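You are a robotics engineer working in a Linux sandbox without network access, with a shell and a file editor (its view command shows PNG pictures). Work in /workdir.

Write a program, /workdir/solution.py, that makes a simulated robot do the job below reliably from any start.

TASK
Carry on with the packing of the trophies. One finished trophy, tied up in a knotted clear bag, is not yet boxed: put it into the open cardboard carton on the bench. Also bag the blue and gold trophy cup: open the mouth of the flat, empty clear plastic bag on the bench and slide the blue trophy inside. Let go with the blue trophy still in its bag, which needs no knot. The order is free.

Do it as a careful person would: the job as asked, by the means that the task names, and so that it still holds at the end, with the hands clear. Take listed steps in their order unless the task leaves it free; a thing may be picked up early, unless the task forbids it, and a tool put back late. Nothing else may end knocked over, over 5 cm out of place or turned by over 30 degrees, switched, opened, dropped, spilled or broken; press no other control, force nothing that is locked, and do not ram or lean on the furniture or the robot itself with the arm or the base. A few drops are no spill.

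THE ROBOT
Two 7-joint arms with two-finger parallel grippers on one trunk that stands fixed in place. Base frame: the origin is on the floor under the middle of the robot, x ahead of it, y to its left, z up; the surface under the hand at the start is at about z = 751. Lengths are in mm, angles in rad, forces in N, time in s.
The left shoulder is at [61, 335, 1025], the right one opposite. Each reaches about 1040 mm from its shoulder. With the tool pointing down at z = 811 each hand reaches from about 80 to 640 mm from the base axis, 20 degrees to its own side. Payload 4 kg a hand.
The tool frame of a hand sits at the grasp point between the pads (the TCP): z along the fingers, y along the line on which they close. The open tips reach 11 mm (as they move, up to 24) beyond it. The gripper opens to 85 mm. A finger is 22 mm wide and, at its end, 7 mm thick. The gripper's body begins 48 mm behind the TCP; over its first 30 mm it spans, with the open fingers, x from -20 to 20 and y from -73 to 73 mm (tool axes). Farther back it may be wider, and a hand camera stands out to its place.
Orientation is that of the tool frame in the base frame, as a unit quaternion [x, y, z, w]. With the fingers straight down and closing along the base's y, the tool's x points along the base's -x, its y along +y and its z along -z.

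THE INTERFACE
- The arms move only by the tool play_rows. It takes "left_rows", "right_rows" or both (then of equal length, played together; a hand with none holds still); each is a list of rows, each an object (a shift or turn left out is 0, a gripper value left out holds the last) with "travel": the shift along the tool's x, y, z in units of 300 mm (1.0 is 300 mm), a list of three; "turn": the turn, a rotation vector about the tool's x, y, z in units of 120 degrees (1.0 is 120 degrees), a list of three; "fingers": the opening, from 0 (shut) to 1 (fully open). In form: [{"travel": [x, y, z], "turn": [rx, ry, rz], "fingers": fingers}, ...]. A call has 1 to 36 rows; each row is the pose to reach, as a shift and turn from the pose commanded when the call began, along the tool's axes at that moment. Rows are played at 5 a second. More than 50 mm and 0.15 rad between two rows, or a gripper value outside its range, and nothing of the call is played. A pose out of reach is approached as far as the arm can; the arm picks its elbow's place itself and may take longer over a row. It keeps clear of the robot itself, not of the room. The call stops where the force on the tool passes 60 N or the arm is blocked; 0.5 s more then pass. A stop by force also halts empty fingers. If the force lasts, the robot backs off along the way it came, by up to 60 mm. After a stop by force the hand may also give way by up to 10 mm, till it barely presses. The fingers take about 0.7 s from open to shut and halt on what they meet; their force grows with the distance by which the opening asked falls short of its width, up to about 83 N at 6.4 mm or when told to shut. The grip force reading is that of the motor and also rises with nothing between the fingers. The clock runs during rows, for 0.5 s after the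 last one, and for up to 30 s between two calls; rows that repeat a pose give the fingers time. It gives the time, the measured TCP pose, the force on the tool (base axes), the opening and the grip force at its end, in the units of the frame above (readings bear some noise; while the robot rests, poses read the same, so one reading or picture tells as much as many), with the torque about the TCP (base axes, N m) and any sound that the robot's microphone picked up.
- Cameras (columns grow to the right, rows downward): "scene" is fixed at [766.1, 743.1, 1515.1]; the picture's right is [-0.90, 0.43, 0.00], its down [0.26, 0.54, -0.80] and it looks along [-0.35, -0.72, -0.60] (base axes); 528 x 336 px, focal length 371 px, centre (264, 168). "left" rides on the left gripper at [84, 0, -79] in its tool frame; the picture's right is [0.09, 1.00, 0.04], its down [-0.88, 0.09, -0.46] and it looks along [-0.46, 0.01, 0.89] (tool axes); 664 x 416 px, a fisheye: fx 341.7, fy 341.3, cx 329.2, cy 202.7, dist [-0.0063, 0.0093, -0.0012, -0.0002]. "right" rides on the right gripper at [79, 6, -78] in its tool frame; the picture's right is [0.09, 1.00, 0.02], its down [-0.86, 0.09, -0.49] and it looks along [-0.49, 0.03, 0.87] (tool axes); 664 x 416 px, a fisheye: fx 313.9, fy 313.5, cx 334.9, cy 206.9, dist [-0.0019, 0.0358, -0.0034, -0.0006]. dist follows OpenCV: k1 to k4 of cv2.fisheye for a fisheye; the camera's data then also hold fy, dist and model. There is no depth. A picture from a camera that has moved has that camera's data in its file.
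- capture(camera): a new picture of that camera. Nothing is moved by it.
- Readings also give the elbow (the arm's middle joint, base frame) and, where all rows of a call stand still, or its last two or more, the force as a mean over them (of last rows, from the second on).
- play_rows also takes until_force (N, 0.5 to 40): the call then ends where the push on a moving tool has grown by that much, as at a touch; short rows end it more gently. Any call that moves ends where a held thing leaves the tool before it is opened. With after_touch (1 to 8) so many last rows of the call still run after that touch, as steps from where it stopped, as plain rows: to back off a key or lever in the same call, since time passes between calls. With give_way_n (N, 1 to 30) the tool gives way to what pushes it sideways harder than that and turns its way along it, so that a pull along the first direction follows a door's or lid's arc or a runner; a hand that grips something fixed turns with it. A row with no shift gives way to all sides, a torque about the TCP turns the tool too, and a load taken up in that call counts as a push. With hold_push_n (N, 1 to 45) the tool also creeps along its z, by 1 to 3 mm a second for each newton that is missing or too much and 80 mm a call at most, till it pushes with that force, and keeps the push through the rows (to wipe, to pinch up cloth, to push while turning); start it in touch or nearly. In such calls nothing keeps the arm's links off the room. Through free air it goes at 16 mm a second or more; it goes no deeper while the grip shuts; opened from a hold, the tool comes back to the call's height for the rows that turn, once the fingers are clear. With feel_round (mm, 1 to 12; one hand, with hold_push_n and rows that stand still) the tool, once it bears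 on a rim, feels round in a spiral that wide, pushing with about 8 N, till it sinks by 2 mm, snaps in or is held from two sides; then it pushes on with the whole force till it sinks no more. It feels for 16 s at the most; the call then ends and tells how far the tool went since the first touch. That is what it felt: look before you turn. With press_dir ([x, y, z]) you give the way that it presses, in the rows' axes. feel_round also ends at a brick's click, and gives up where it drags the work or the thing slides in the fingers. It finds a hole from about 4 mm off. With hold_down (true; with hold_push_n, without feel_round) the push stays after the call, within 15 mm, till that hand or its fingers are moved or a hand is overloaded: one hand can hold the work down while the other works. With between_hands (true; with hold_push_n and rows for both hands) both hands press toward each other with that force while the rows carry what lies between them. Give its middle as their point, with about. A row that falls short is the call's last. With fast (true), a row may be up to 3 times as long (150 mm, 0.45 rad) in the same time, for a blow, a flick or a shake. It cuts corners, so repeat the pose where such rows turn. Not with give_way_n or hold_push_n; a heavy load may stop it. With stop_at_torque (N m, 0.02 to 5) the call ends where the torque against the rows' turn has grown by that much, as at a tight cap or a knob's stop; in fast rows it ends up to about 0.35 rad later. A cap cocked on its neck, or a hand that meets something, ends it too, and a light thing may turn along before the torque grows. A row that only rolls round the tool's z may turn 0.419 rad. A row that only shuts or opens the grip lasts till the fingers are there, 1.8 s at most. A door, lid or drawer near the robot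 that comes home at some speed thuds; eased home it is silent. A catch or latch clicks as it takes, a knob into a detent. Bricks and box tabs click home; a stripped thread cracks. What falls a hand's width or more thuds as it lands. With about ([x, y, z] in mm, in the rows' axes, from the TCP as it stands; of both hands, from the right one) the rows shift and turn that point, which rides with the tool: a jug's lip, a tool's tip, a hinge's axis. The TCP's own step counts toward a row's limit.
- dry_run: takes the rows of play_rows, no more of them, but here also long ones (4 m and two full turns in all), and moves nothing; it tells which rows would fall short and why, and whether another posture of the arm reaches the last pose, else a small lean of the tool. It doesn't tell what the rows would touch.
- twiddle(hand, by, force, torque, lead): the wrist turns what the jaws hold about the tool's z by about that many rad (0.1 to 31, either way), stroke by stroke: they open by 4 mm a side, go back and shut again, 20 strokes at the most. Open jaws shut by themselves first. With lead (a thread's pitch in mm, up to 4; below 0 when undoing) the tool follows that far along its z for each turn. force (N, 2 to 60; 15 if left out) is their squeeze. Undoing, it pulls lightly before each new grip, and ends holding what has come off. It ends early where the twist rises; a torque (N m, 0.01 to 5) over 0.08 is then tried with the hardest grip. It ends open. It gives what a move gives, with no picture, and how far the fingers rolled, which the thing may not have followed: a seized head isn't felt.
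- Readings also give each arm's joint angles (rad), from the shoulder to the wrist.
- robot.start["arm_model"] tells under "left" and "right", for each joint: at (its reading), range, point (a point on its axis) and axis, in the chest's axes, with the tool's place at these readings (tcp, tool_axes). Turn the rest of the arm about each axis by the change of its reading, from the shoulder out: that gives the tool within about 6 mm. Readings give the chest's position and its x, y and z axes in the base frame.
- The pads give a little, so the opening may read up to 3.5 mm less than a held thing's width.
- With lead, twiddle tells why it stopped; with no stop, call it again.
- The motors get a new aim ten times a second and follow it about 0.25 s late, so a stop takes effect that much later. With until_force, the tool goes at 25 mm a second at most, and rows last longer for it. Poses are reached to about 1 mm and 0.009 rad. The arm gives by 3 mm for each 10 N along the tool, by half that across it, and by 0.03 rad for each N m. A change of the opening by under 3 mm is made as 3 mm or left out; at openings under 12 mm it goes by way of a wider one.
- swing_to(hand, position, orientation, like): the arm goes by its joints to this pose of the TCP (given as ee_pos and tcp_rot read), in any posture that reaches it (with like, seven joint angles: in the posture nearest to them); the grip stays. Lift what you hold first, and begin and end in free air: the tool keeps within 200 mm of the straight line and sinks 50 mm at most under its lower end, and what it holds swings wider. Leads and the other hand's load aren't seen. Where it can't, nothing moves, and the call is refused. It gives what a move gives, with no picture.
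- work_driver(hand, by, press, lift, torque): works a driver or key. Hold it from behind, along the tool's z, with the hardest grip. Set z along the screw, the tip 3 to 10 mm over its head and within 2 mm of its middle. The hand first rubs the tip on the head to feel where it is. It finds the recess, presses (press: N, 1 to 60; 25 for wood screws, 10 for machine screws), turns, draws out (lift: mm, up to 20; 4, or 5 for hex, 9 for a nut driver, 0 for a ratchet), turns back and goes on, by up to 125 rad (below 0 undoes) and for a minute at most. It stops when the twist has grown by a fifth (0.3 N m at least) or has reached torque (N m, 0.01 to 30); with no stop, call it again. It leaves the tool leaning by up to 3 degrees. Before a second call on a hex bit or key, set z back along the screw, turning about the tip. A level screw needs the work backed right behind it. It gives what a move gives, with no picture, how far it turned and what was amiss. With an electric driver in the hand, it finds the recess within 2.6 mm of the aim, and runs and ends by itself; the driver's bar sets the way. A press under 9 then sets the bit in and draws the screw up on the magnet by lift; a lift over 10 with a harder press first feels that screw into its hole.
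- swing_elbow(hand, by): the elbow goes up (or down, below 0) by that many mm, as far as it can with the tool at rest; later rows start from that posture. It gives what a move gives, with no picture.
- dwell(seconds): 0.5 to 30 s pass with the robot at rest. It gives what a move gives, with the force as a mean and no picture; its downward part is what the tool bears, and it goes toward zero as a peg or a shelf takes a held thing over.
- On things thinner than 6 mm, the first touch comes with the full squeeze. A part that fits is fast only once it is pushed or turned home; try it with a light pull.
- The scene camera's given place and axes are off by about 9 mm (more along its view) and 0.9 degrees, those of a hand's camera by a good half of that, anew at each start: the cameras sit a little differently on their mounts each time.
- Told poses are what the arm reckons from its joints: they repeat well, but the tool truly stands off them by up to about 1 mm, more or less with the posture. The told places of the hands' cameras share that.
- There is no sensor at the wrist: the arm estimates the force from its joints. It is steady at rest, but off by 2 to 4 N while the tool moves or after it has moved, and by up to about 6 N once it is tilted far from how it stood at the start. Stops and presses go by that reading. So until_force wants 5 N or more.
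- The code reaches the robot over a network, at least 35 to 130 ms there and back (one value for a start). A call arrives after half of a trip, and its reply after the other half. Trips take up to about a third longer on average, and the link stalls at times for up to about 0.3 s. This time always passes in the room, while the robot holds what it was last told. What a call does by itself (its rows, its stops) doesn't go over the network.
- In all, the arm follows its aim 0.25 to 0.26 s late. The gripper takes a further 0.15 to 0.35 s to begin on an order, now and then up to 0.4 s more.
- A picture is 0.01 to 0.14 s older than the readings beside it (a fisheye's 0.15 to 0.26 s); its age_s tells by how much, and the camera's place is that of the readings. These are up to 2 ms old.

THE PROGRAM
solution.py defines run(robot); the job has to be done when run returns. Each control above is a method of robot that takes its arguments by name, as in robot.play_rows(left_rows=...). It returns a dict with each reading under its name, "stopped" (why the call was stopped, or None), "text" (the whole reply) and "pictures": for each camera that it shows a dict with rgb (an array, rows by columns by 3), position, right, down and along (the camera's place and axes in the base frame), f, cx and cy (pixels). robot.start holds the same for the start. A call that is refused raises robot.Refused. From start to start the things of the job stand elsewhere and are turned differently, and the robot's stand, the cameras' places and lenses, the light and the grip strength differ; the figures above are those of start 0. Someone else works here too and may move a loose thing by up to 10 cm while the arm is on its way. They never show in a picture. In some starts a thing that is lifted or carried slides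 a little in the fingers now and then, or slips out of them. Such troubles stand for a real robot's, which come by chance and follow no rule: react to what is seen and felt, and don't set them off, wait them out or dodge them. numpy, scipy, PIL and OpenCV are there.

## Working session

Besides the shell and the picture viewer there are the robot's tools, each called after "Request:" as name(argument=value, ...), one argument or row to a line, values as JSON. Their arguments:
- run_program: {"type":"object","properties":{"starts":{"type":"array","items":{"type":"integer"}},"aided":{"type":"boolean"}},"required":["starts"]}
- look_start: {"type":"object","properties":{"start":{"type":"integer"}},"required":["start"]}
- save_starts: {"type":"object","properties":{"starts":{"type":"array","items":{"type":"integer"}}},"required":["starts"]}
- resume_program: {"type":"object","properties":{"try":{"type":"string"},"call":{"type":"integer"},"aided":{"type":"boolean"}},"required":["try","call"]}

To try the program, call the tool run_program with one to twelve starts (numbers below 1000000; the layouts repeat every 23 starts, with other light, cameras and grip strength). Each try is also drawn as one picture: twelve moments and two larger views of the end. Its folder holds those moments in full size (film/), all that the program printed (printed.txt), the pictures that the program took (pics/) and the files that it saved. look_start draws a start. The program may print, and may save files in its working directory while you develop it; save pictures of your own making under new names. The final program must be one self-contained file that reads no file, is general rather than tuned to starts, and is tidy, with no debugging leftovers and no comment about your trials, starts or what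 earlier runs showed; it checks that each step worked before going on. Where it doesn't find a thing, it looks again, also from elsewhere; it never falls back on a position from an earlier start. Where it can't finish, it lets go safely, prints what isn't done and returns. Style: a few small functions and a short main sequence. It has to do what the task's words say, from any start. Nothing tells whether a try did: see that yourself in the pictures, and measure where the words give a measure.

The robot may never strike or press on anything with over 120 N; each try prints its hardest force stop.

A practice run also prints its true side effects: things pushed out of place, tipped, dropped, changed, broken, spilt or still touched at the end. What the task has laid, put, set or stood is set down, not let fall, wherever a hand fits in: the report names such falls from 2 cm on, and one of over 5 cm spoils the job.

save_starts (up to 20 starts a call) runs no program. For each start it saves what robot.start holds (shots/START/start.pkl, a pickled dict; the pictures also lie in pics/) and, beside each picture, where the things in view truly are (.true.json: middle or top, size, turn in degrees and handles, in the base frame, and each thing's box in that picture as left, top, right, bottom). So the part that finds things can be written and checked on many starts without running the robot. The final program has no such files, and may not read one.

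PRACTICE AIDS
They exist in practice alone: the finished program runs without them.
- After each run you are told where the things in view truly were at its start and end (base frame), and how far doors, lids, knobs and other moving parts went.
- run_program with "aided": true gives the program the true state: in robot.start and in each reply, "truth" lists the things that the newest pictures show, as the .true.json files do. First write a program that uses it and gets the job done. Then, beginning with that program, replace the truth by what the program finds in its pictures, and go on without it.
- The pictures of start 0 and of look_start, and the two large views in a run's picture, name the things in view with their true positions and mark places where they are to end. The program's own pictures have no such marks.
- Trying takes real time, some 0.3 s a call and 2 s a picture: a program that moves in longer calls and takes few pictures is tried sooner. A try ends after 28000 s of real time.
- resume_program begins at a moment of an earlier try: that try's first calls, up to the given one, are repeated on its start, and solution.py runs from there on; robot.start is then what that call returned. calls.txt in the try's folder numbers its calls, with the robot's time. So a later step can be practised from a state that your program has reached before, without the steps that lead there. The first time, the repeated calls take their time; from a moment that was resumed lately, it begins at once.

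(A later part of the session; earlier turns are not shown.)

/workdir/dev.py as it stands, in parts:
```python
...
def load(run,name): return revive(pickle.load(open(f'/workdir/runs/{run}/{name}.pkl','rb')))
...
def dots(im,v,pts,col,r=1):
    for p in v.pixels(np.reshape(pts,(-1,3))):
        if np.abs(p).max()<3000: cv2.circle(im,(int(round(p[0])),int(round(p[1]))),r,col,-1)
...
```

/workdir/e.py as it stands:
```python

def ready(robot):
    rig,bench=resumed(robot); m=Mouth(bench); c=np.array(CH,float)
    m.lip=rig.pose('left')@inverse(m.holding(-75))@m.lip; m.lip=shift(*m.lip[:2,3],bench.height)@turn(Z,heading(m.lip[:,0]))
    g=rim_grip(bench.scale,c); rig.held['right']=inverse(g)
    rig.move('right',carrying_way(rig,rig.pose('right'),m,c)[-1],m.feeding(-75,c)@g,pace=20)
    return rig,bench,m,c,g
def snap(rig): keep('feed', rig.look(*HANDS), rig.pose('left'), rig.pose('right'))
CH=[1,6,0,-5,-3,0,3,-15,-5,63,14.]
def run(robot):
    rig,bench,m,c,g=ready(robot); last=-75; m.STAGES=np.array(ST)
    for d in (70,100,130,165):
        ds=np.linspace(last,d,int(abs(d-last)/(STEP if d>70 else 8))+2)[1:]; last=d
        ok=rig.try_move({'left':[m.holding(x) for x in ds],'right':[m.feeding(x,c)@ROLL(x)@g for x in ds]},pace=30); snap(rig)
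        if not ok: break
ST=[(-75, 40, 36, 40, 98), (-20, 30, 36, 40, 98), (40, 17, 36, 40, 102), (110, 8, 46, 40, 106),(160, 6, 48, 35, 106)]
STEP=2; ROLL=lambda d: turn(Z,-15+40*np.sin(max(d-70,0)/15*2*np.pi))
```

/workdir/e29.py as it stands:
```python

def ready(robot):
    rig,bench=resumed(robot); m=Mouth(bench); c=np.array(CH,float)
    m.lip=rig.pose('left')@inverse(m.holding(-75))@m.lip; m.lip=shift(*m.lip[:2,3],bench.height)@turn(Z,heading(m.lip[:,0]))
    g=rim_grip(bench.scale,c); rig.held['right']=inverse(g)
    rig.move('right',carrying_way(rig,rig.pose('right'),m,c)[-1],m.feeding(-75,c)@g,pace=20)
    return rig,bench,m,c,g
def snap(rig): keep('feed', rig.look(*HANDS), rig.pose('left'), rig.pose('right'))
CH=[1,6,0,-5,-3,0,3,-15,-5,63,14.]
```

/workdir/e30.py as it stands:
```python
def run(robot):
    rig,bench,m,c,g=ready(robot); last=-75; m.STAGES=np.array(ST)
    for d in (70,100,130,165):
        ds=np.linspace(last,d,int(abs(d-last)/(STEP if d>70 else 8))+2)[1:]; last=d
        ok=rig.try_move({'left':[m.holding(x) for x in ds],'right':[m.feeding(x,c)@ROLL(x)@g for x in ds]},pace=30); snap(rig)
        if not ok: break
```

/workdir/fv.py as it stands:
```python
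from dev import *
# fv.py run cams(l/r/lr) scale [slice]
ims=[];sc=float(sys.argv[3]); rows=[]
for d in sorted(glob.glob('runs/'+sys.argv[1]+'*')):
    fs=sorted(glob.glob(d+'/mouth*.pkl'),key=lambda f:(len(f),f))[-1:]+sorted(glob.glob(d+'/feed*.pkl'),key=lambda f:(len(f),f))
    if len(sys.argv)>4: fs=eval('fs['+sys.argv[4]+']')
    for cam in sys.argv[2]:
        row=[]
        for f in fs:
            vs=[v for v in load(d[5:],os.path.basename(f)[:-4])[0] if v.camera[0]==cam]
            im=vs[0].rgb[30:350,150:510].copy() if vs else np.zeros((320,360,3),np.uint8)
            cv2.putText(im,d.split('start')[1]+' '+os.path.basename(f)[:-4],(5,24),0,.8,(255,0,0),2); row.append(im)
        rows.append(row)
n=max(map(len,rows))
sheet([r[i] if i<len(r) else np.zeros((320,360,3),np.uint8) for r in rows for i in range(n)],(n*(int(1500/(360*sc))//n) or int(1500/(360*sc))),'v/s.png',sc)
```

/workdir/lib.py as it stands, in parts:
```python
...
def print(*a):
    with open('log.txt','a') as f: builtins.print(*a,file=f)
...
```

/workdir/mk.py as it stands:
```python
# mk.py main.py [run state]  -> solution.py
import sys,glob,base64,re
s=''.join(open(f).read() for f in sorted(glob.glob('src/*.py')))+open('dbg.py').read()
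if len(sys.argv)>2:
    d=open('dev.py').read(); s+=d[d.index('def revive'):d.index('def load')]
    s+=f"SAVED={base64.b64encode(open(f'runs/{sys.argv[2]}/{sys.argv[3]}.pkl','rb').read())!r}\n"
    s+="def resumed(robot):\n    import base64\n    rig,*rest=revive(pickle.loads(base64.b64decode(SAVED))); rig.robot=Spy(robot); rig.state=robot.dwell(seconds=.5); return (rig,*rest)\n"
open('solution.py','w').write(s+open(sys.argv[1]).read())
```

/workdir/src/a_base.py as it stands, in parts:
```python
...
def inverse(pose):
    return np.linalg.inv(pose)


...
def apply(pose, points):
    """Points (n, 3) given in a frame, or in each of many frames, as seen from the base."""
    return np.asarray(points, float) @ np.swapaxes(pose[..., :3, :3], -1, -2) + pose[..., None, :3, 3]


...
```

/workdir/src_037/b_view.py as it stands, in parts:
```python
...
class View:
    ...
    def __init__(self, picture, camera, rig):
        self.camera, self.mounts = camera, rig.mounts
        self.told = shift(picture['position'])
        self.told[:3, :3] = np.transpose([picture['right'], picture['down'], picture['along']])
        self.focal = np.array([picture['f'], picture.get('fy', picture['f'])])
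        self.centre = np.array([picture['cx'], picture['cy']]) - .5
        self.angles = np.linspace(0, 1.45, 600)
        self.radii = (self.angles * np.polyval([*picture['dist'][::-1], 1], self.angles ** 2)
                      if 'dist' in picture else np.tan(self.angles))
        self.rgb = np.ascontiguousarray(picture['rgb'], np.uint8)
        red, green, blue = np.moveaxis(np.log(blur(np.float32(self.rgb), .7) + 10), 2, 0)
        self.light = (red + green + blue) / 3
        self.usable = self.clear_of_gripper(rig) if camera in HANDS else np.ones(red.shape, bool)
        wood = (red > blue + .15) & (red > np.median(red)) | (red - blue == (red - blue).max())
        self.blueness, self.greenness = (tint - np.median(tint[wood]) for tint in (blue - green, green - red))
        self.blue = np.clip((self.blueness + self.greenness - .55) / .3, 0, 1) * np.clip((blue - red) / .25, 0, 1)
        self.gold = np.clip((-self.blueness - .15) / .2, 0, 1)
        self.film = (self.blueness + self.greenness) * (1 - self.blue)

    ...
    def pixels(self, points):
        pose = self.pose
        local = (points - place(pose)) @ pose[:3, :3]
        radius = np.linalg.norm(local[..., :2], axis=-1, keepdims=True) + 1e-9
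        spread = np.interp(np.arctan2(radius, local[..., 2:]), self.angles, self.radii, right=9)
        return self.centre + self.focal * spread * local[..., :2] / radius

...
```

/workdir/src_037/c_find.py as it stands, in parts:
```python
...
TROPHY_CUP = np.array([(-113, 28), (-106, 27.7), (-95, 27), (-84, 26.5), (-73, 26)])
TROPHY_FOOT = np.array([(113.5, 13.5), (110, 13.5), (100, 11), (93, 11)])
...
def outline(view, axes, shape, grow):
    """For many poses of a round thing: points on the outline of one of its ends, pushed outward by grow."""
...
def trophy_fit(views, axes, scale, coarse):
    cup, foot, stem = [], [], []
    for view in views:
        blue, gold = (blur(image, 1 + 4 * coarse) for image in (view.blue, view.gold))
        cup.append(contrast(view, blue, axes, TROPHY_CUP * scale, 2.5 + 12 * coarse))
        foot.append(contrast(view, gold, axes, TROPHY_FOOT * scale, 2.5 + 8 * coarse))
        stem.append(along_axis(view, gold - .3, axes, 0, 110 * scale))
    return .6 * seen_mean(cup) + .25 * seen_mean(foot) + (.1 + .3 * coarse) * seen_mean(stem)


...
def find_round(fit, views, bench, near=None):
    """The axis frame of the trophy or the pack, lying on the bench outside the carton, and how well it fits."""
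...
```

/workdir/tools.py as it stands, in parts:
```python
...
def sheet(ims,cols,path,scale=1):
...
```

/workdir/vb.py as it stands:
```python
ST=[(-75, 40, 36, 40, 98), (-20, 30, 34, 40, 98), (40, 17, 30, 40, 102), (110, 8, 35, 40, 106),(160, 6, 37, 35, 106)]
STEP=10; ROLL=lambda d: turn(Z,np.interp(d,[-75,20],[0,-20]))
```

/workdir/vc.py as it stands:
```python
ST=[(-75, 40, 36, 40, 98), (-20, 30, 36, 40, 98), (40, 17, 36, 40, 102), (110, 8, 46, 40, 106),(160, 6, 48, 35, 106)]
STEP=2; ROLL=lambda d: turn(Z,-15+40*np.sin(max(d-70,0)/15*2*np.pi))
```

Request:
resume_program(
  try="038_start24",
  call=82,
)

```text
start 24: the program ran to its end; ended at 192 s after 19 calls; force stops 0; side effects: bag was pushed out of place; stock cup is still touched; bag is still touched; stock cup lies mostly off the cloth; picture: runs/046_start24/film.png
truly, at the start (base frame, mm): knotted trophy pack middle [386.0, 374.0, 891.0], turned 9.0 degrees; packing carton middle [770.0, -505.0, 945.0], turned -13.0 degrees; trophy cup middle [406.0, -204.0, 901.0], turned 90.0 degrees; clear plastic bag middle [725.0, 93.0, 867.0]; packing carton left flap middle [566.0, -457.0, 1093.0], turned to 125.1 degrees (shut 0.0, open 125.0)
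truly, at the end (base frame, mm): knotted trophy pack middle [386.0, 374.0, 891.0], turned 9.0 degrees; packing carton middle [770.0, -505.0, 945.0], turned -13.0 degrees; trophy cup middle [641.0, 94.0, 936.0], turned -75.0 degrees; clear plastic bag middle [655.0, -27.0, 924.0]; trophy cup middle [614.0, 414.0, 901.0], turned -99.0 degrees; trophy cup middle [906.0, 293.0, 910.0], turned 161.0 degrees
truly, parts that move: packing carton left flap turns from 0 (shut) to 125 (open) degrees: 125.1 at the start, 125.1 to 125.1 on the way, 125.1 at the end
```

```bash
cd /workdir && cat e29.py e30.py vb.py > e.py; python mk.py e.py 038_start24 state1
```

```text
(no output)
```

Request:
resume_program(
  try="038_start24",
  call=82,
)

```text
start 24: the program ran to its end; ended at 192 s after 19 calls; force stops 0; side effects: bag was pushed out of place; stock cup is still touched; bag is still touched; picture: runs/047_start24/film.png
truly, at the start (base frame, mm): knotted trophy pack middle [386.0, 374.0, 891.0], turned 9.0 degrees; packing carton middle [770.0, -505.0, 945.0], turned -13.0 degrees; trophy cup middle [406.0, -204.0, 901.0], turned 90.0 degrees; clear plastic bag middle [725.0, 93.0, 867.0]; packing carton left flap middle [566.0, -457.0, 1093.0], turned to 125.1 degrees (shut 0.0, open 125.0)
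truly, at the end (base frame, mm): knotted trophy pack middle [386.0, 374.0, 891.0], turned 9.0 degrees; packing carton middle [770.0, -505.0, 945.0], turned -13.0 degrees; trophy cup middle [639.0, 109.0, 942.0], turned 92.0 degrees; clear plastic bag middle [752.0, 62.0, 941.0]; trophy cup middle [614.0, 414.0, 901.0], turned -99.0 degrees; trophy cup middle [906.0, 293.0, 910.0], turned 161.0 degrees
truly, parts that move: packing carton left flap turns from 0 (shut) to 125 (open) degrees: 125.1 at the start, 125.1 to 125.1 on the way, 125.1 at the end
```

```bash
cd /workdir && cat e29.py e30.py vc.py > e.py; python mk.py e.py 038_start24 state1
```

```text
(no output)
```

Request:
resume_program(
  try="038_start24",
  call=82,
)

```text
start 24: the program ran to its end; ended at 232 s after 28 calls; force stops 0; side effects: stock cup is still touched; bag is still touched; picture: runs/048_start24/film.png
truly, at the start (base frame, mm): knotted trophy pack middle [386.0, 374.0, 891.0], turned 9.0 degrees; packing carton middle [770.0, -505.0, 945.0], turned -13.0 degrees; trophy cup middle [406.0, -204.0, 901.0], turned 90.0 degrees; clear plastic bag middle [725.0, 93.0, 867.0]; packing carton left flap middle [566.0, -457.0, 1093.0], turned to 125.1 degrees (shut 0.0, open 125.0)
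truly, at the end (base frame, mm): knotted trophy pack middle [386.0, 374.0, 891.0], turned 9.0 degrees; packing carton middle [770.0, -505.0, 945.0], turned -13.0 degrees; trophy cup middle [639.0, 96.0, 930.0], turned -52.0 degrees; clear plastic bag middle [729.0, 76.0, 901.0]; trophy cup middle [614.0, 414.0, 901.0], turned -99.0 degrees; trophy cup middle [906.0, 293.0, 910.0], turned 161.0 degrees
truly, parts that move: packing carton left flap turns from 0 (shut) to 125 (open) degrees: 125.1 at the start, 125.1 to 125.1 on the way, 125.1 at the end
```

```bash
cd /workdir && python fv.py 04[678] l .7
```

```text
(no output)
```

View /workdir/v/s.png

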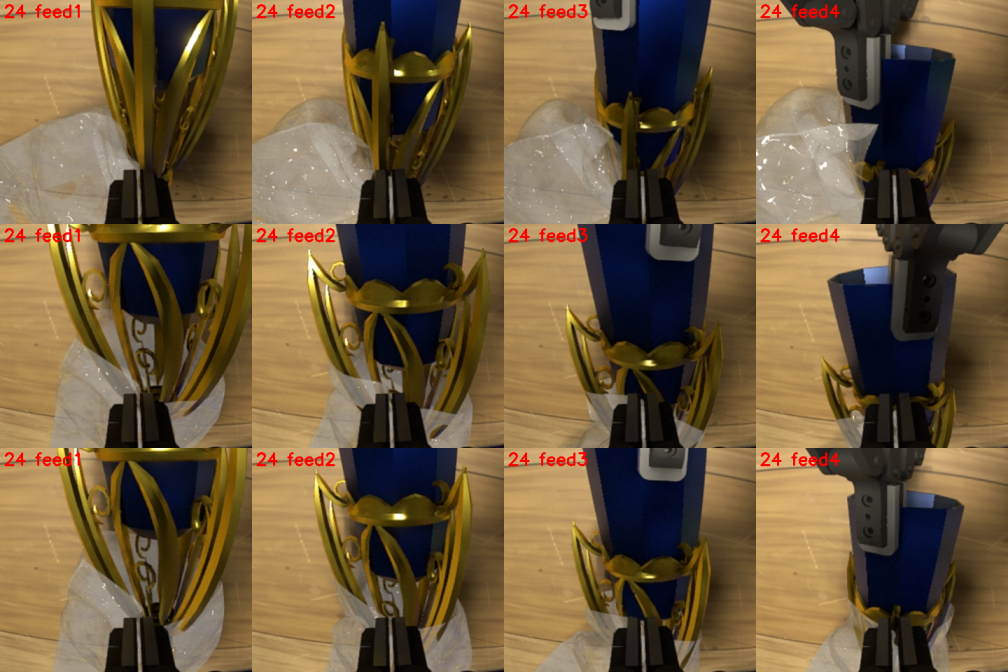

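```bash
cd /workdir && cat > t26.py <<'E'
from dev import *
ims=[]
for d,k in (('043_start24',1.137),('044_start37',1.13)):
    views,tool,held,best=load(d,'held1'); v2,L,tool2=load(d,'feed1')
    for v,T in ((views[0],tool),(v2[0],tool2),(v2[1],tool2)):
        im=v.rgb.copy()
        for H,col in ((held,(255,0,0)),(best,(0,255,0))):
            for sh in (TROPHY_CUP,TROPHY_FOOT): dots(im,v,outline(v,(T@H)[None],sh*k,0),col,2)
        ims.append(im[:300,90:570] if v.camera=='left' else im[100:400,184:])
sheet(ims,3,'v/s.png',1)
E
python t26.py
```

```text
(no output)
```

View /workdir/v/s.png

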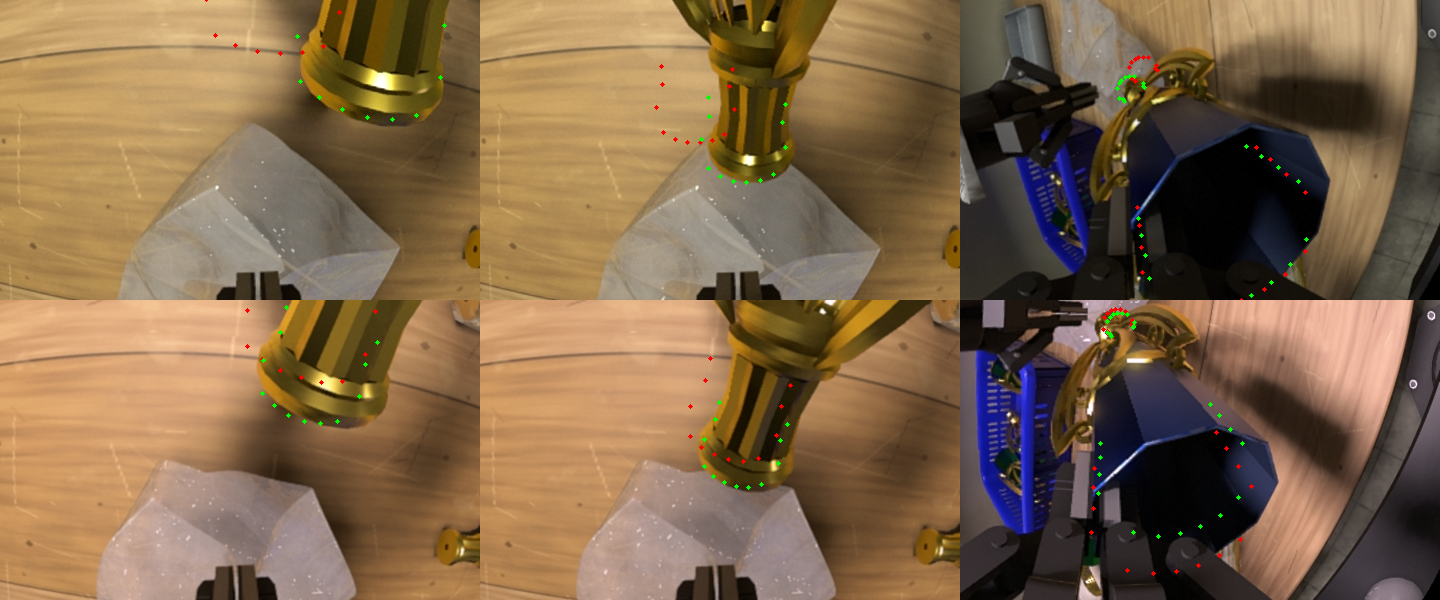

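```bash
cd /workdir && python - <<'E'
p='src/b_view.py'; s=open(p).read()
s=s.replace("""        self.film =""","""        self.dark = np.clip((np.median(self.light[wood]) - self.light - 1.2) / .3, 0, 1)
        self.film =""")
open(p,'w').write(s)
p='src/c_find.py'; s=open(p).read()
s=s.replace("for image in (view.blue, view.gold))","for image in (np.maximum(view.blue, view.dark), view.gold))")
open(p,'w').write(s)
E
cat > t27.py <<'E'
from dev import *
ims=[]
for d in sys.argv[1:]:
    A=load(d,'near_trophy1'); Bq=load(d,'near_trophy2'); B=A[1]; near=A[2]; k=B.scale
    for vs in (A[0],Bq[0],A[0]+Bq[0]):
        f,fit=find_round(trophy_fit,vs,B,near); print(round(fit,2),'rim,foot',(apply(inverse(near)@f,[-113*k*Z,113*k*Z])-[-113*k*Z,113*k*Z])[:,1:].round().astype(int).tolist(),end=' ')
        if len(vs)==1:
            v=vs[0]; im=v.rgb.copy(); im[...,2]=np.maximum(im[...,2],120*np.maximum(v.blue,v.dark)*v.usable)
            for H,col in ((near,(255,0,0)),(f,(0,255,0))):
                for sh in (TROPHY_CUP,TROPHY_FOOT): dots(im,v,outline(v,H[None],sh*k,0),col,1)
            c=v.pixels(apply(near,[-60*Z]))[0]; ims.append(cv2.getRectSubPix(im,(240,240),tuple(map(float,c))))
    print()
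sheet(ims,6,'v/s.png',1)
E
python t27.py 038_start24 038_start35 038_start37
```

```text
0.52 rim,foot [[2, -7], [4, -7]] 0.41 rim,foot [[27, 7], [10, 6]] 0.34 rim,foot [[2, -7], [4, -7]] 
0.55 rim,foot [[0, -6], [3, -6]] 0.43 rim,foot [[21, 1], [8, 1]] 0.4 rim,foot [[-1, -6], [6, -6]] 
0.49 rim,foot [[2, -7], [3, -7]] 0.45 rim,foot [[23, -17], [8, -17]] 0.37 rim,foot [[6, -9], [3, -9]] 
```

View /workdir/v/s.png

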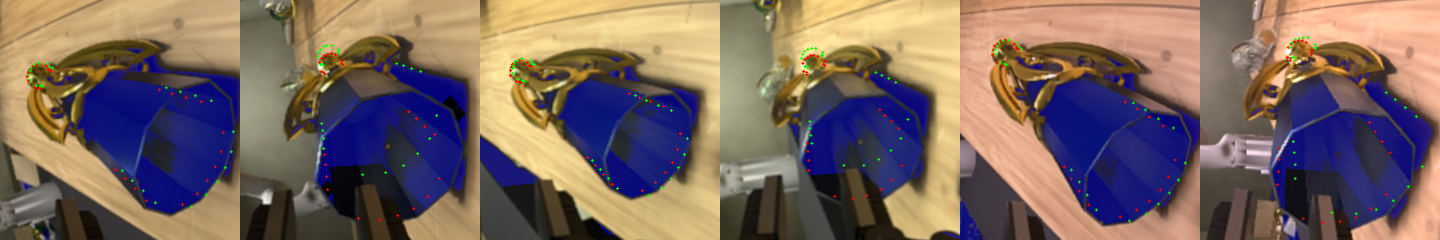

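```bash
cd /workdir && wc -l src/*.py && cat src/a_base.py src/b_view.py
```

```text
  225 src/a_base.py
  124 src/b_view.py
  185 src/c_find.py
  135 src/d_plan.py
  200 src/e_look.py
   55 src/f_pack.py
  182 src/g_bag.py
   29 src/h_main.py
 1135 total
"""Box the knotted trophy pack and slide the blue trophy into the flat bag.

Poses are 4 x 4 matrices in the base frame; lengths are in mm, angles in degrees, joints in rad.
The sizes of things are nominal ones and are multiplied by the measured scale of the workplace.
"""
import itertools
from types import SimpleNamespace

import cv2
import numpy as np
from scipy import ndimage, optimize
from scipy.spatial.distance import cdist
from scipy.spatial.transform import Rotation

X, Y, Z = np.eye(3)
HANDS = ('left', 'right')
FULL_OPENING = 85.
EMPTY = .5  # shut fingers that read no more than this hold nothing


class Setback(Exception):
    """A step did not work."""


# ---------------------------------------------------------------- geometry

def unit(v):
    return v / np.linalg.norm(v, axis=-1, keepdims=True)


def shift(*parts):
    """The pose, or stack of poses, for a shift given as a vector or as x, y and z."""
    vector = np.stack(np.broadcast_arrays(*parts), -1) if len(parts) > 1 else np.asarray(parts[0])
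    pose = np.tile(np.eye(4), vector.shape[:-1] + (1, 1))
    pose[..., :3, 3] = vector
    return pose


def turn(axis, degrees, about=0 * Z):
    spin = np.radians(degrees)[..., None] * axis
    pose = shift(0 * spin)
    pose[..., :3, :3] = Rotation.from_rotvec(spin).as_matrix()
    return shift(about) @ pose @ shift(-about)


def inverse(pose):
    return np.linalg.inv(pose)


def place(pose):
    return pose[..., :3, 3]


def apply(pose, points):
    """Points (n, 3) given in a frame, or in each of many frames, as seen from the base."""
    return np.asarray(points, float) @ np.swapaxes(pose[..., :3, :3], -1, -2) + pose[..., None, :3, 3]


def heading(v):
    return np.degrees(np.arctan2(v[1], v[0]))


def pointing(at, yaw, pitch):
    """A frame whose z points along yaw and pitch degrees below level; its x (the camera's side) is on top."""
    return shift(at) @ turn(Z, yaw) @ turn(Y, pitch - 90) @ turn(X, 180)


def leaning(at, camera, toward, degrees):
    """A tool that points down with its camera on the given side, then tipped to point toward a heading."""
    return shift(at) @ turn(turn(Z, toward)[:3, 1], -degrees) @ pointing(0 * Z, camera, 90)


def difference(a, b):
    """The shift and the rotation vector, in a's axes, that lead from pose a to pose b."""
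    step = inverse(a) @ b
    return place(step), Rotation.from_matrix(step[..., :3, :3]).as_rotvec()


def between(a, b, count):
    """Evenly spaced poses after a, up to b; a and b may be stacks of poses."""
    travel, spin = difference(a, b)
    return [a @ shift(travel * part) @ turn(spin, np.degrees(part)) for part in np.arange(1, count + 1) / count]


def steps(a, b, length, angle):
    """How many steps of at most that length (mm) and angle (rad) lead from a to b."""
    travel, spin = (np.linalg.norm(v, axis=-1).max() for v in difference(a, b))
    return int(max(travel / length, spin / angle)) + 1


# ---------------------------------------------------------------- the robot

class Arm:
    """The kinematics of one arm, for many postures at once."""

    def __init__(self, start, hand):
        model = start['arm_model'][hand]
        chest = shift(start['chest position'])
        chest[:3, :3] = np.transpose(start['chest axes'])
        self.zero, self.limits = np.array(model['at']), (np.array(model['range']) + [.08, -.08]).T
        self.limits[0, 3] = .3
        self.points, self.axes = apply(chest, model['point']), unit(np.array(model['axis']) @ chest[:3, :3].T)
        self.tool = shift(*apply(chest, [model['tcp']]))
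        self.tool[:3, :3] = Rotation.from_quat(start[hand + '_tcp_rot']).as_matrix()
        self.shoulder = self.points[1]

    def forward(self, joints):
        """The tool's poses, a point on each joint's axis and those axes."""
        link, points, axes = shift(0 * joints[:, :3]), [], []
        for point, axis, angles in zip(self.points, self.axes, np.degrees(joints - self.zero).T):
            points.append(apply(link, [point])[:, 0])
            axes.append(link[:, :3, :3] @ axis)
            link = link @ turn(axis, angles, point)
        return link @ self.tool, np.stack(points, 1), np.stack(axes, 1)

    def follow(self, joints, goals, rounds=3):
        """The postures reached by the least joint motion, as the robot does it, and the mm they fall short."""
        for remaining in range(rounds, -1, -1):
            tool, points, axes = self.forward(joints)
            spin = Rotation.from_matrix(goals[:, :3, :3] @ np.swapaxes(tool[:, :3, :3], 1, 2)).as_rotvec()
            error = np.hstack([(place(goals) - place(tool)) / 300, spin])
            if not remaining:
                return joints, 300 * np.linalg.norm(error, axis=1)
            effect = np.concatenate([np.cross(axes, place(tool)[:, None] - points) / 300, axes], 2)
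            damped = np.swapaxes(effect, 1, 2) @ effect + 1e-3 * np.eye(6)
            step = (effect @ np.linalg.solve(damped, error[..., None]))[..., 0]
            step /= np.maximum(1, np.abs(step).max(1, keepdims=True) / .4)
            joints = np.clip(joints + step, *self.limits)

    def upright(self, goals):
        """The postures with the elbow up, and the wrist bent back for a level tool, and the mm they fall short."""
        (stretched,), (points,), (axes,) = self.forward(np.zeros((1, 7)))
        upper, fore, hand = np.linalg.norm(np.diff([*points[1::2], place(stretched)], axis=0), axis=1)
        x, y, z = (place(goals) - hand * goals[:, :3, 2] - self.shoulder).T
        bend = np.arccos(np.clip((x ** 2 + y ** 2 + z ** 2 - upper ** 2 - fore ** 2) / (2 * upper * fore), -1, .99))
        swing = np.arctan2(y, x)
        bow = np.arctan2(np.hypot(x, y), z) - np.arctan2(fore * np.sin(bend), upper + fore * np.cos(bend))
        forearm = Rotation.from_euler('ZY', np.column_stack([swing, bow + bend]))
        wrist = (forearm.inv() * Rotation.from_matrix(goals[:, :3, :3] @ stretched[:3, :3].T)).as_euler('ZYZ')
        wrist = np.where(goals[:, 2, 2:3] > -.5, wrist * [1, -1, 1] - np.sign(wrist) * [np.pi, 0, np.pi], wrist)
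        joints = np.column_stack([swing, bow, 0 * bow, bend, wrist])
        return self.follow(joints * np.sign(axes.sum(1)), goals)


class Rig:
    """The robot's controls, in terms of poses."""

    def __init__(self, robot):
        self.robot, self.state = robot, robot.start
        self.arms = {hand: Arm(robot.start, hand) for hand in HANDS}
        self.mounts = {camera: np.zeros(6) for camera in HANDS + ('scene',)}
        self.held = dict.fromkeys(HANDS)  # the held thing's frame in the tool frame
        self.trails = {}  # for a hand that holds something: its poses since it took it

    def pose(self, hand):
        pose = shift(self.state[hand + '_ee_pos'])
        pose[:3, :3] = Rotation.from_quat(self.state[hand + '_tcp_rot']).as_matrix()
        return pose

    def joints(self, hand):
        return np.array(self.state[hand + '_joint angles'])

    def opening(self, hand):
        return self.state[hand + '_opening']

    def force(self, hand):
        return np.array(self.state[hand + '_ft_force'])

    def look(self, *cameras):
        self.state = self.robot.dwell(seconds=.5)
        return [View(self.robot.capture(camera=camera)['pictures'][camera], camera, self) for camera in cameras]

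    def try_move(self, ways, pace=45., opening=None, **options):
        """Take each hand through its list of poses, at most pace mm a row; tell whether they all arrived."""
        ends = {hand: [self.pose(hand)] + list(way) for hand, way in ways.items()}
        paths = {hand: [] for hand in ways}
        for leg in range(len(next(iter(ways.values())))):
            count = max(steps(*way[leg:leg + 2], pace, min(.135, .03 + pace / 400)) for way in ends.values())
            for hand, way in ends.items():
                paths[hand] += between(*way[leg:leg + 2], count)
        if opening is not None:
            options['fingers'] = opening / FULL_OPENING
        count = len(next(iter(paths.values())))
        pieces = [slice(first, first + 24) for first in range(0, count, 24)] + [slice(-1, None)] * (count > 12)
        return all(self.play({hand: np.array(path[piece]) for hand, path in paths.items()}, **options)
                   <= (1 if piece is pieces[-1] else 4) for piece in pieces)

    def play(self, paths, fingers=None, **options):
        """Play one row for each pose; tell by how many small steps the hands missed the last one."""
        extra = {} if fingers is None else {'fingers': fingers}
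        rows = {hand + '_rows': [dict(travel=(travel / 300).tolist(), turn=(np.degrees(spin) / 120).tolist(), **extra)
                                 for travel, spin in zip(*difference(self.pose(hand), path))]
                for hand, path in paths.items()}
        self.state = self.robot.play_rows(**rows, **options)
        for hand, path in paths.items():
            reached = np.linalg.norm(place(path - self.pose(hand)), axis=1).argmin()
            self.trails.get(hand, []).extend(path[:reached + 1])
        return np.inf if self.state['stopped'] else max(steps(self.pose(hand), paths[hand][-1], 8, .06) for hand in paths)

    def move(self, hand, *way, **options):
        if not self.try_move({hand: way}, **options):
            raise Setback(f'the {hand} hand did not get there ({self.state["stopped"] or "out of reach"})')

    def grip(self, hand, opening, rows=2, **options):
        self.state = self.robot.play_rows(**{hand + '_rows': [{'fingers': opening / FULL_OPENING}] * rows}, **options)
        return self.opening(hand)

    def swing(self, hand, joints):
        """Go to a posture by the joints, in hops so short that the tool keeps to the way planned."""
        now = self.joints(hand)
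        hops = np.linspace(now, joints, int(np.abs(joints - now).max() / .7 + 1.97))[1:]
        for hop, pose in zip(hops, self.arms[hand].forward(hops)[0]):
            self.state = self.robot.swing_to(hand=hand, position=place(pose).tolist(), like=hop.tolist(),
                                             orientation=Rotation.from_matrix(pose[:3, :3]).as_quat().tolist())
            if self.state['stopped']:
                raise Setback(f'the {hand} arm was stopped ({self.state["stopped"]})')
            self.trails.get(hand, []).append(pose)

    def untwist(self, hand):
        """Bring the arm into its upright posture while the tool stays where it is."""
        pose, arm, now = self.pose(hand)[None], self.arms[hand], self.joints(hand)
        change = arm.upright(pose)[0] - now
        hops = int(np.abs(change).max() / .6 + .65)
        for hop in range(1, hops + 1):
            self.swing(hand, arm.follow(now + change * hop / hops, pose, 8)[0][0])

# ---------------------------------------------------------------- pictures

def blur(image, sigma):
    return cv2.GaussianBlur(image, (0, 0), sigma)


def mounted(pose, error):
    """A camera's pose, corrected by a shift and a rotation vector in its own axes."""
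    step = shift(error[:3])
    step[:3, :3] = cv2.Rodrigues(error[3:])[0]
    return pose @ step


class View:
    """One picture with its camera, and maps of it that hardly depend on the light's strength."""

    def __init__(self, picture, camera, rig):
        self.camera, self.mounts = camera, rig.mounts
        self.told = shift(picture['position'])
        self.told[:3, :3] = np.transpose([picture['right'], picture['down'], picture['along']])
        self.focal = np.array([picture['f'], picture.get('fy', picture['f'])])
        self.centre = np.array([picture['cx'], picture['cy']]) - .5
        self.angles = np.linspace(0, 1.45, 600)
        self.radii = (self.angles * np.polyval([*picture['dist'][::-1], 1], self.angles ** 2)
                      if 'dist' in picture else np.tan(self.angles))
        self.rgb = np.ascontiguousarray(picture['rgb'], np.uint8)
        red, green, blue = np.moveaxis(np.log(blur(np.float32(self.rgb), .7) + 10), 2, 0)
        self.light = (red + green + blue) / 3
        self.usable = self.clear_of_gripper(rig) if camera in HANDS else np.ones(red.shape, bool)
        wood = (red > blue + .15) & (red > np.median(red)) | (red - blue == (red - blue).max())
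        self.blueness, self.greenness = (tint - np.median(tint[wood]) for tint in (blue - green, green - red))
        self.blue = np.clip((self.blueness + self.greenness - .55) / .3, 0, 1) * np.clip((blue - red) / .25, 0, 1)
        self.gold = np.clip((-self.blueness - .15) / .2, 0, 1)
        self.dark = np.clip((np.median(self.light[wood]) - self.light - 1.2) / .3, 0, 1)
        self.film = (self.blueness + self.greenness) * (1 - self.blue)

    @property
    def pose(self):
        return mounted(self.told, self.mounts[self.camera])

    def clear_of_gripper(self, rig):
        in_tool = inverse(rig.pose(self.camera)) @ self.told
        rays = self.rays(np.dstack(np.indices(self.light.shape)[::-1])) @ in_tool[:3, :3].T
        reach = (in_tool[0, 3] - 5) / np.maximum(-rays[..., :1], 1e-3)
        _, across, along = np.moveaxis(place(in_tool) + rays * reach, 2, 0)
        beside = np.abs(across) - rig.opening(self.camera) / 2
        gripper = (along < np.interp(beside, [16, 27, 80], [42, 4, -40])) & ((beside > -8) | (along < -35))
        black = ndimage.binary_opening(self.rgb.max(2) < 4, iterations=2)
        return ~gripper & ~ndimage.binary_dilation(black, iterations=5)

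    def rays(self, pixels):
        """Unit rays in the camera's axes."""
        flat = (pixels - self.centre) / self.focal
        radius = np.linalg.norm(flat, axis=-1, keepdims=True) + 1e-9
        angle = np.interp(radius, self.radii, self.angles)
        return np.concatenate([flat / radius * np.sin(angle), np.cos(angle)], -1)

    def pixels(self, points):
        pose = self.pose
        local = (points - place(pose)) @ pose[:3, :3]
        radius = np.linalg.norm(local[..., :2], axis=-1, keepdims=True) + 1e-9
        spread = np.interp(np.arctan2(radius, local[..., 2:]), self.angles, self.radii, right=9)
        return self.centre + self.focal * spread * local[..., :2] / radius

    def at(self, image, points):
        """A map's values where the points appear; NaN where they can't be seen."""
        pixels = np.float32(self.pixels(points)).reshape(-1, points.shape[-2], 2)
        masked = np.where(self.usable, np.float32(image), np.float32('nan'))
        return cv2.remap(masked, pixels, None, cv2.INTER_LINEAR, borderValue=np.nan).reshape(points.shape[:-1])


def plane(frame, reach_x, reach_y, pitch):
    """A grid of points on a frame's xy plane, indexed [x, y]."""
    x, y = (np.arange(-int(reach / pitch), int(reach / pitch) + 1) * pitch for reach in (reach_x, reach_y))
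    return place(frame) + x[:, None, None] * frame[:3, 0] + y[:, None] * frame[:3, 1]


def matched_rays(views):
    """For the features that two views share: the views' numbers and the two rays."""
    sift, features, pairs, rays = cv2.SIFT_create(contrastThreshold=.012), [], [], []
    for view in views:
        spots, codes = sift.detectAndCompute(cv2.cvtColor(view.rgb, cv2.COLOR_RGB2GRAY), np.uint8(view.usable))
        features.append((view.rays(np.array([spot.pt for spot in spots]) - .25), codes))
    for i, j in itertools.combinations(range(len(views)), 2):
        for best, second in cv2.BFMatcher().knnMatch(features[i][1], features[j][1], k=2):
            if best.distance < .78 * second.distance:
                pairs.append((i, j))
                rays.append((features[i][0][best.queryIdx], features[j][0][best.trainIdx]))
    return np.array(pairs), np.array(rays)


def calibrate(rig, views):
    """Find how the cameras truly sit on their mounts: rays to the same feature must meet."""
    pairs, rays = matched_rays(views)
    usual = np.array([3.5, 3.5, 7, .006, .006, .006]) * [[1], [1], [1.7]]

    def misses(errors):
        rig.mounts.update(zip(rig.mounts, errors.reshape(3, 6) * usual))
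        poses = np.array([view.pose for view in views])[pairs]
        a, b = np.einsum('nkij,nkj->kni', poses[..., :3, :3], rays)
        base = place(poses[:, 1]) - place(poses[:, 0])
        lever = np.linalg.norm(np.cross(base, a), axis=1) + np.linalg.norm(np.cross(base, b), axis=1) + 100
        return 450 * (np.cross(a, b) * base).sum(1) / lever

    errors = np.zeros(18)
    for tolerance in (6, 3, 1.5, 1, .7, .7):
        weights = 1 / (1 + (misses(errors) / tolerance) ** 2) / tolerance
        errors = optimize.least_squares(lambda e: np.r_[weights * misses(e), e], errors).x
    misses(errors)


def bench_height(views):
    """The height at which the grain of the bench lines up in all views."""
    def agreement(height, pitch):
        grid = plane(shift(540, 0, height), 260, 420, pitch)
        tops = [view.at(blur(view.light, pitch / 3), grid) for view in views]
        grain = np.nan_to_num([np.tanh((top - blur(top, 2)) / .015) for top in tops])
        return (grain.sum(0) ** 2).sum() / (grain ** 2).sum()

    lowest = min(view.pose[2, 3] for view in views)
    rough = max(np.arange(lowest - 620, lowest - 220, 5), key=lambda height: agreement(height, 5))
    return max(rough + np.arange(-8, 8.1, .5), key=lambda height: agreement(height, 2))
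```

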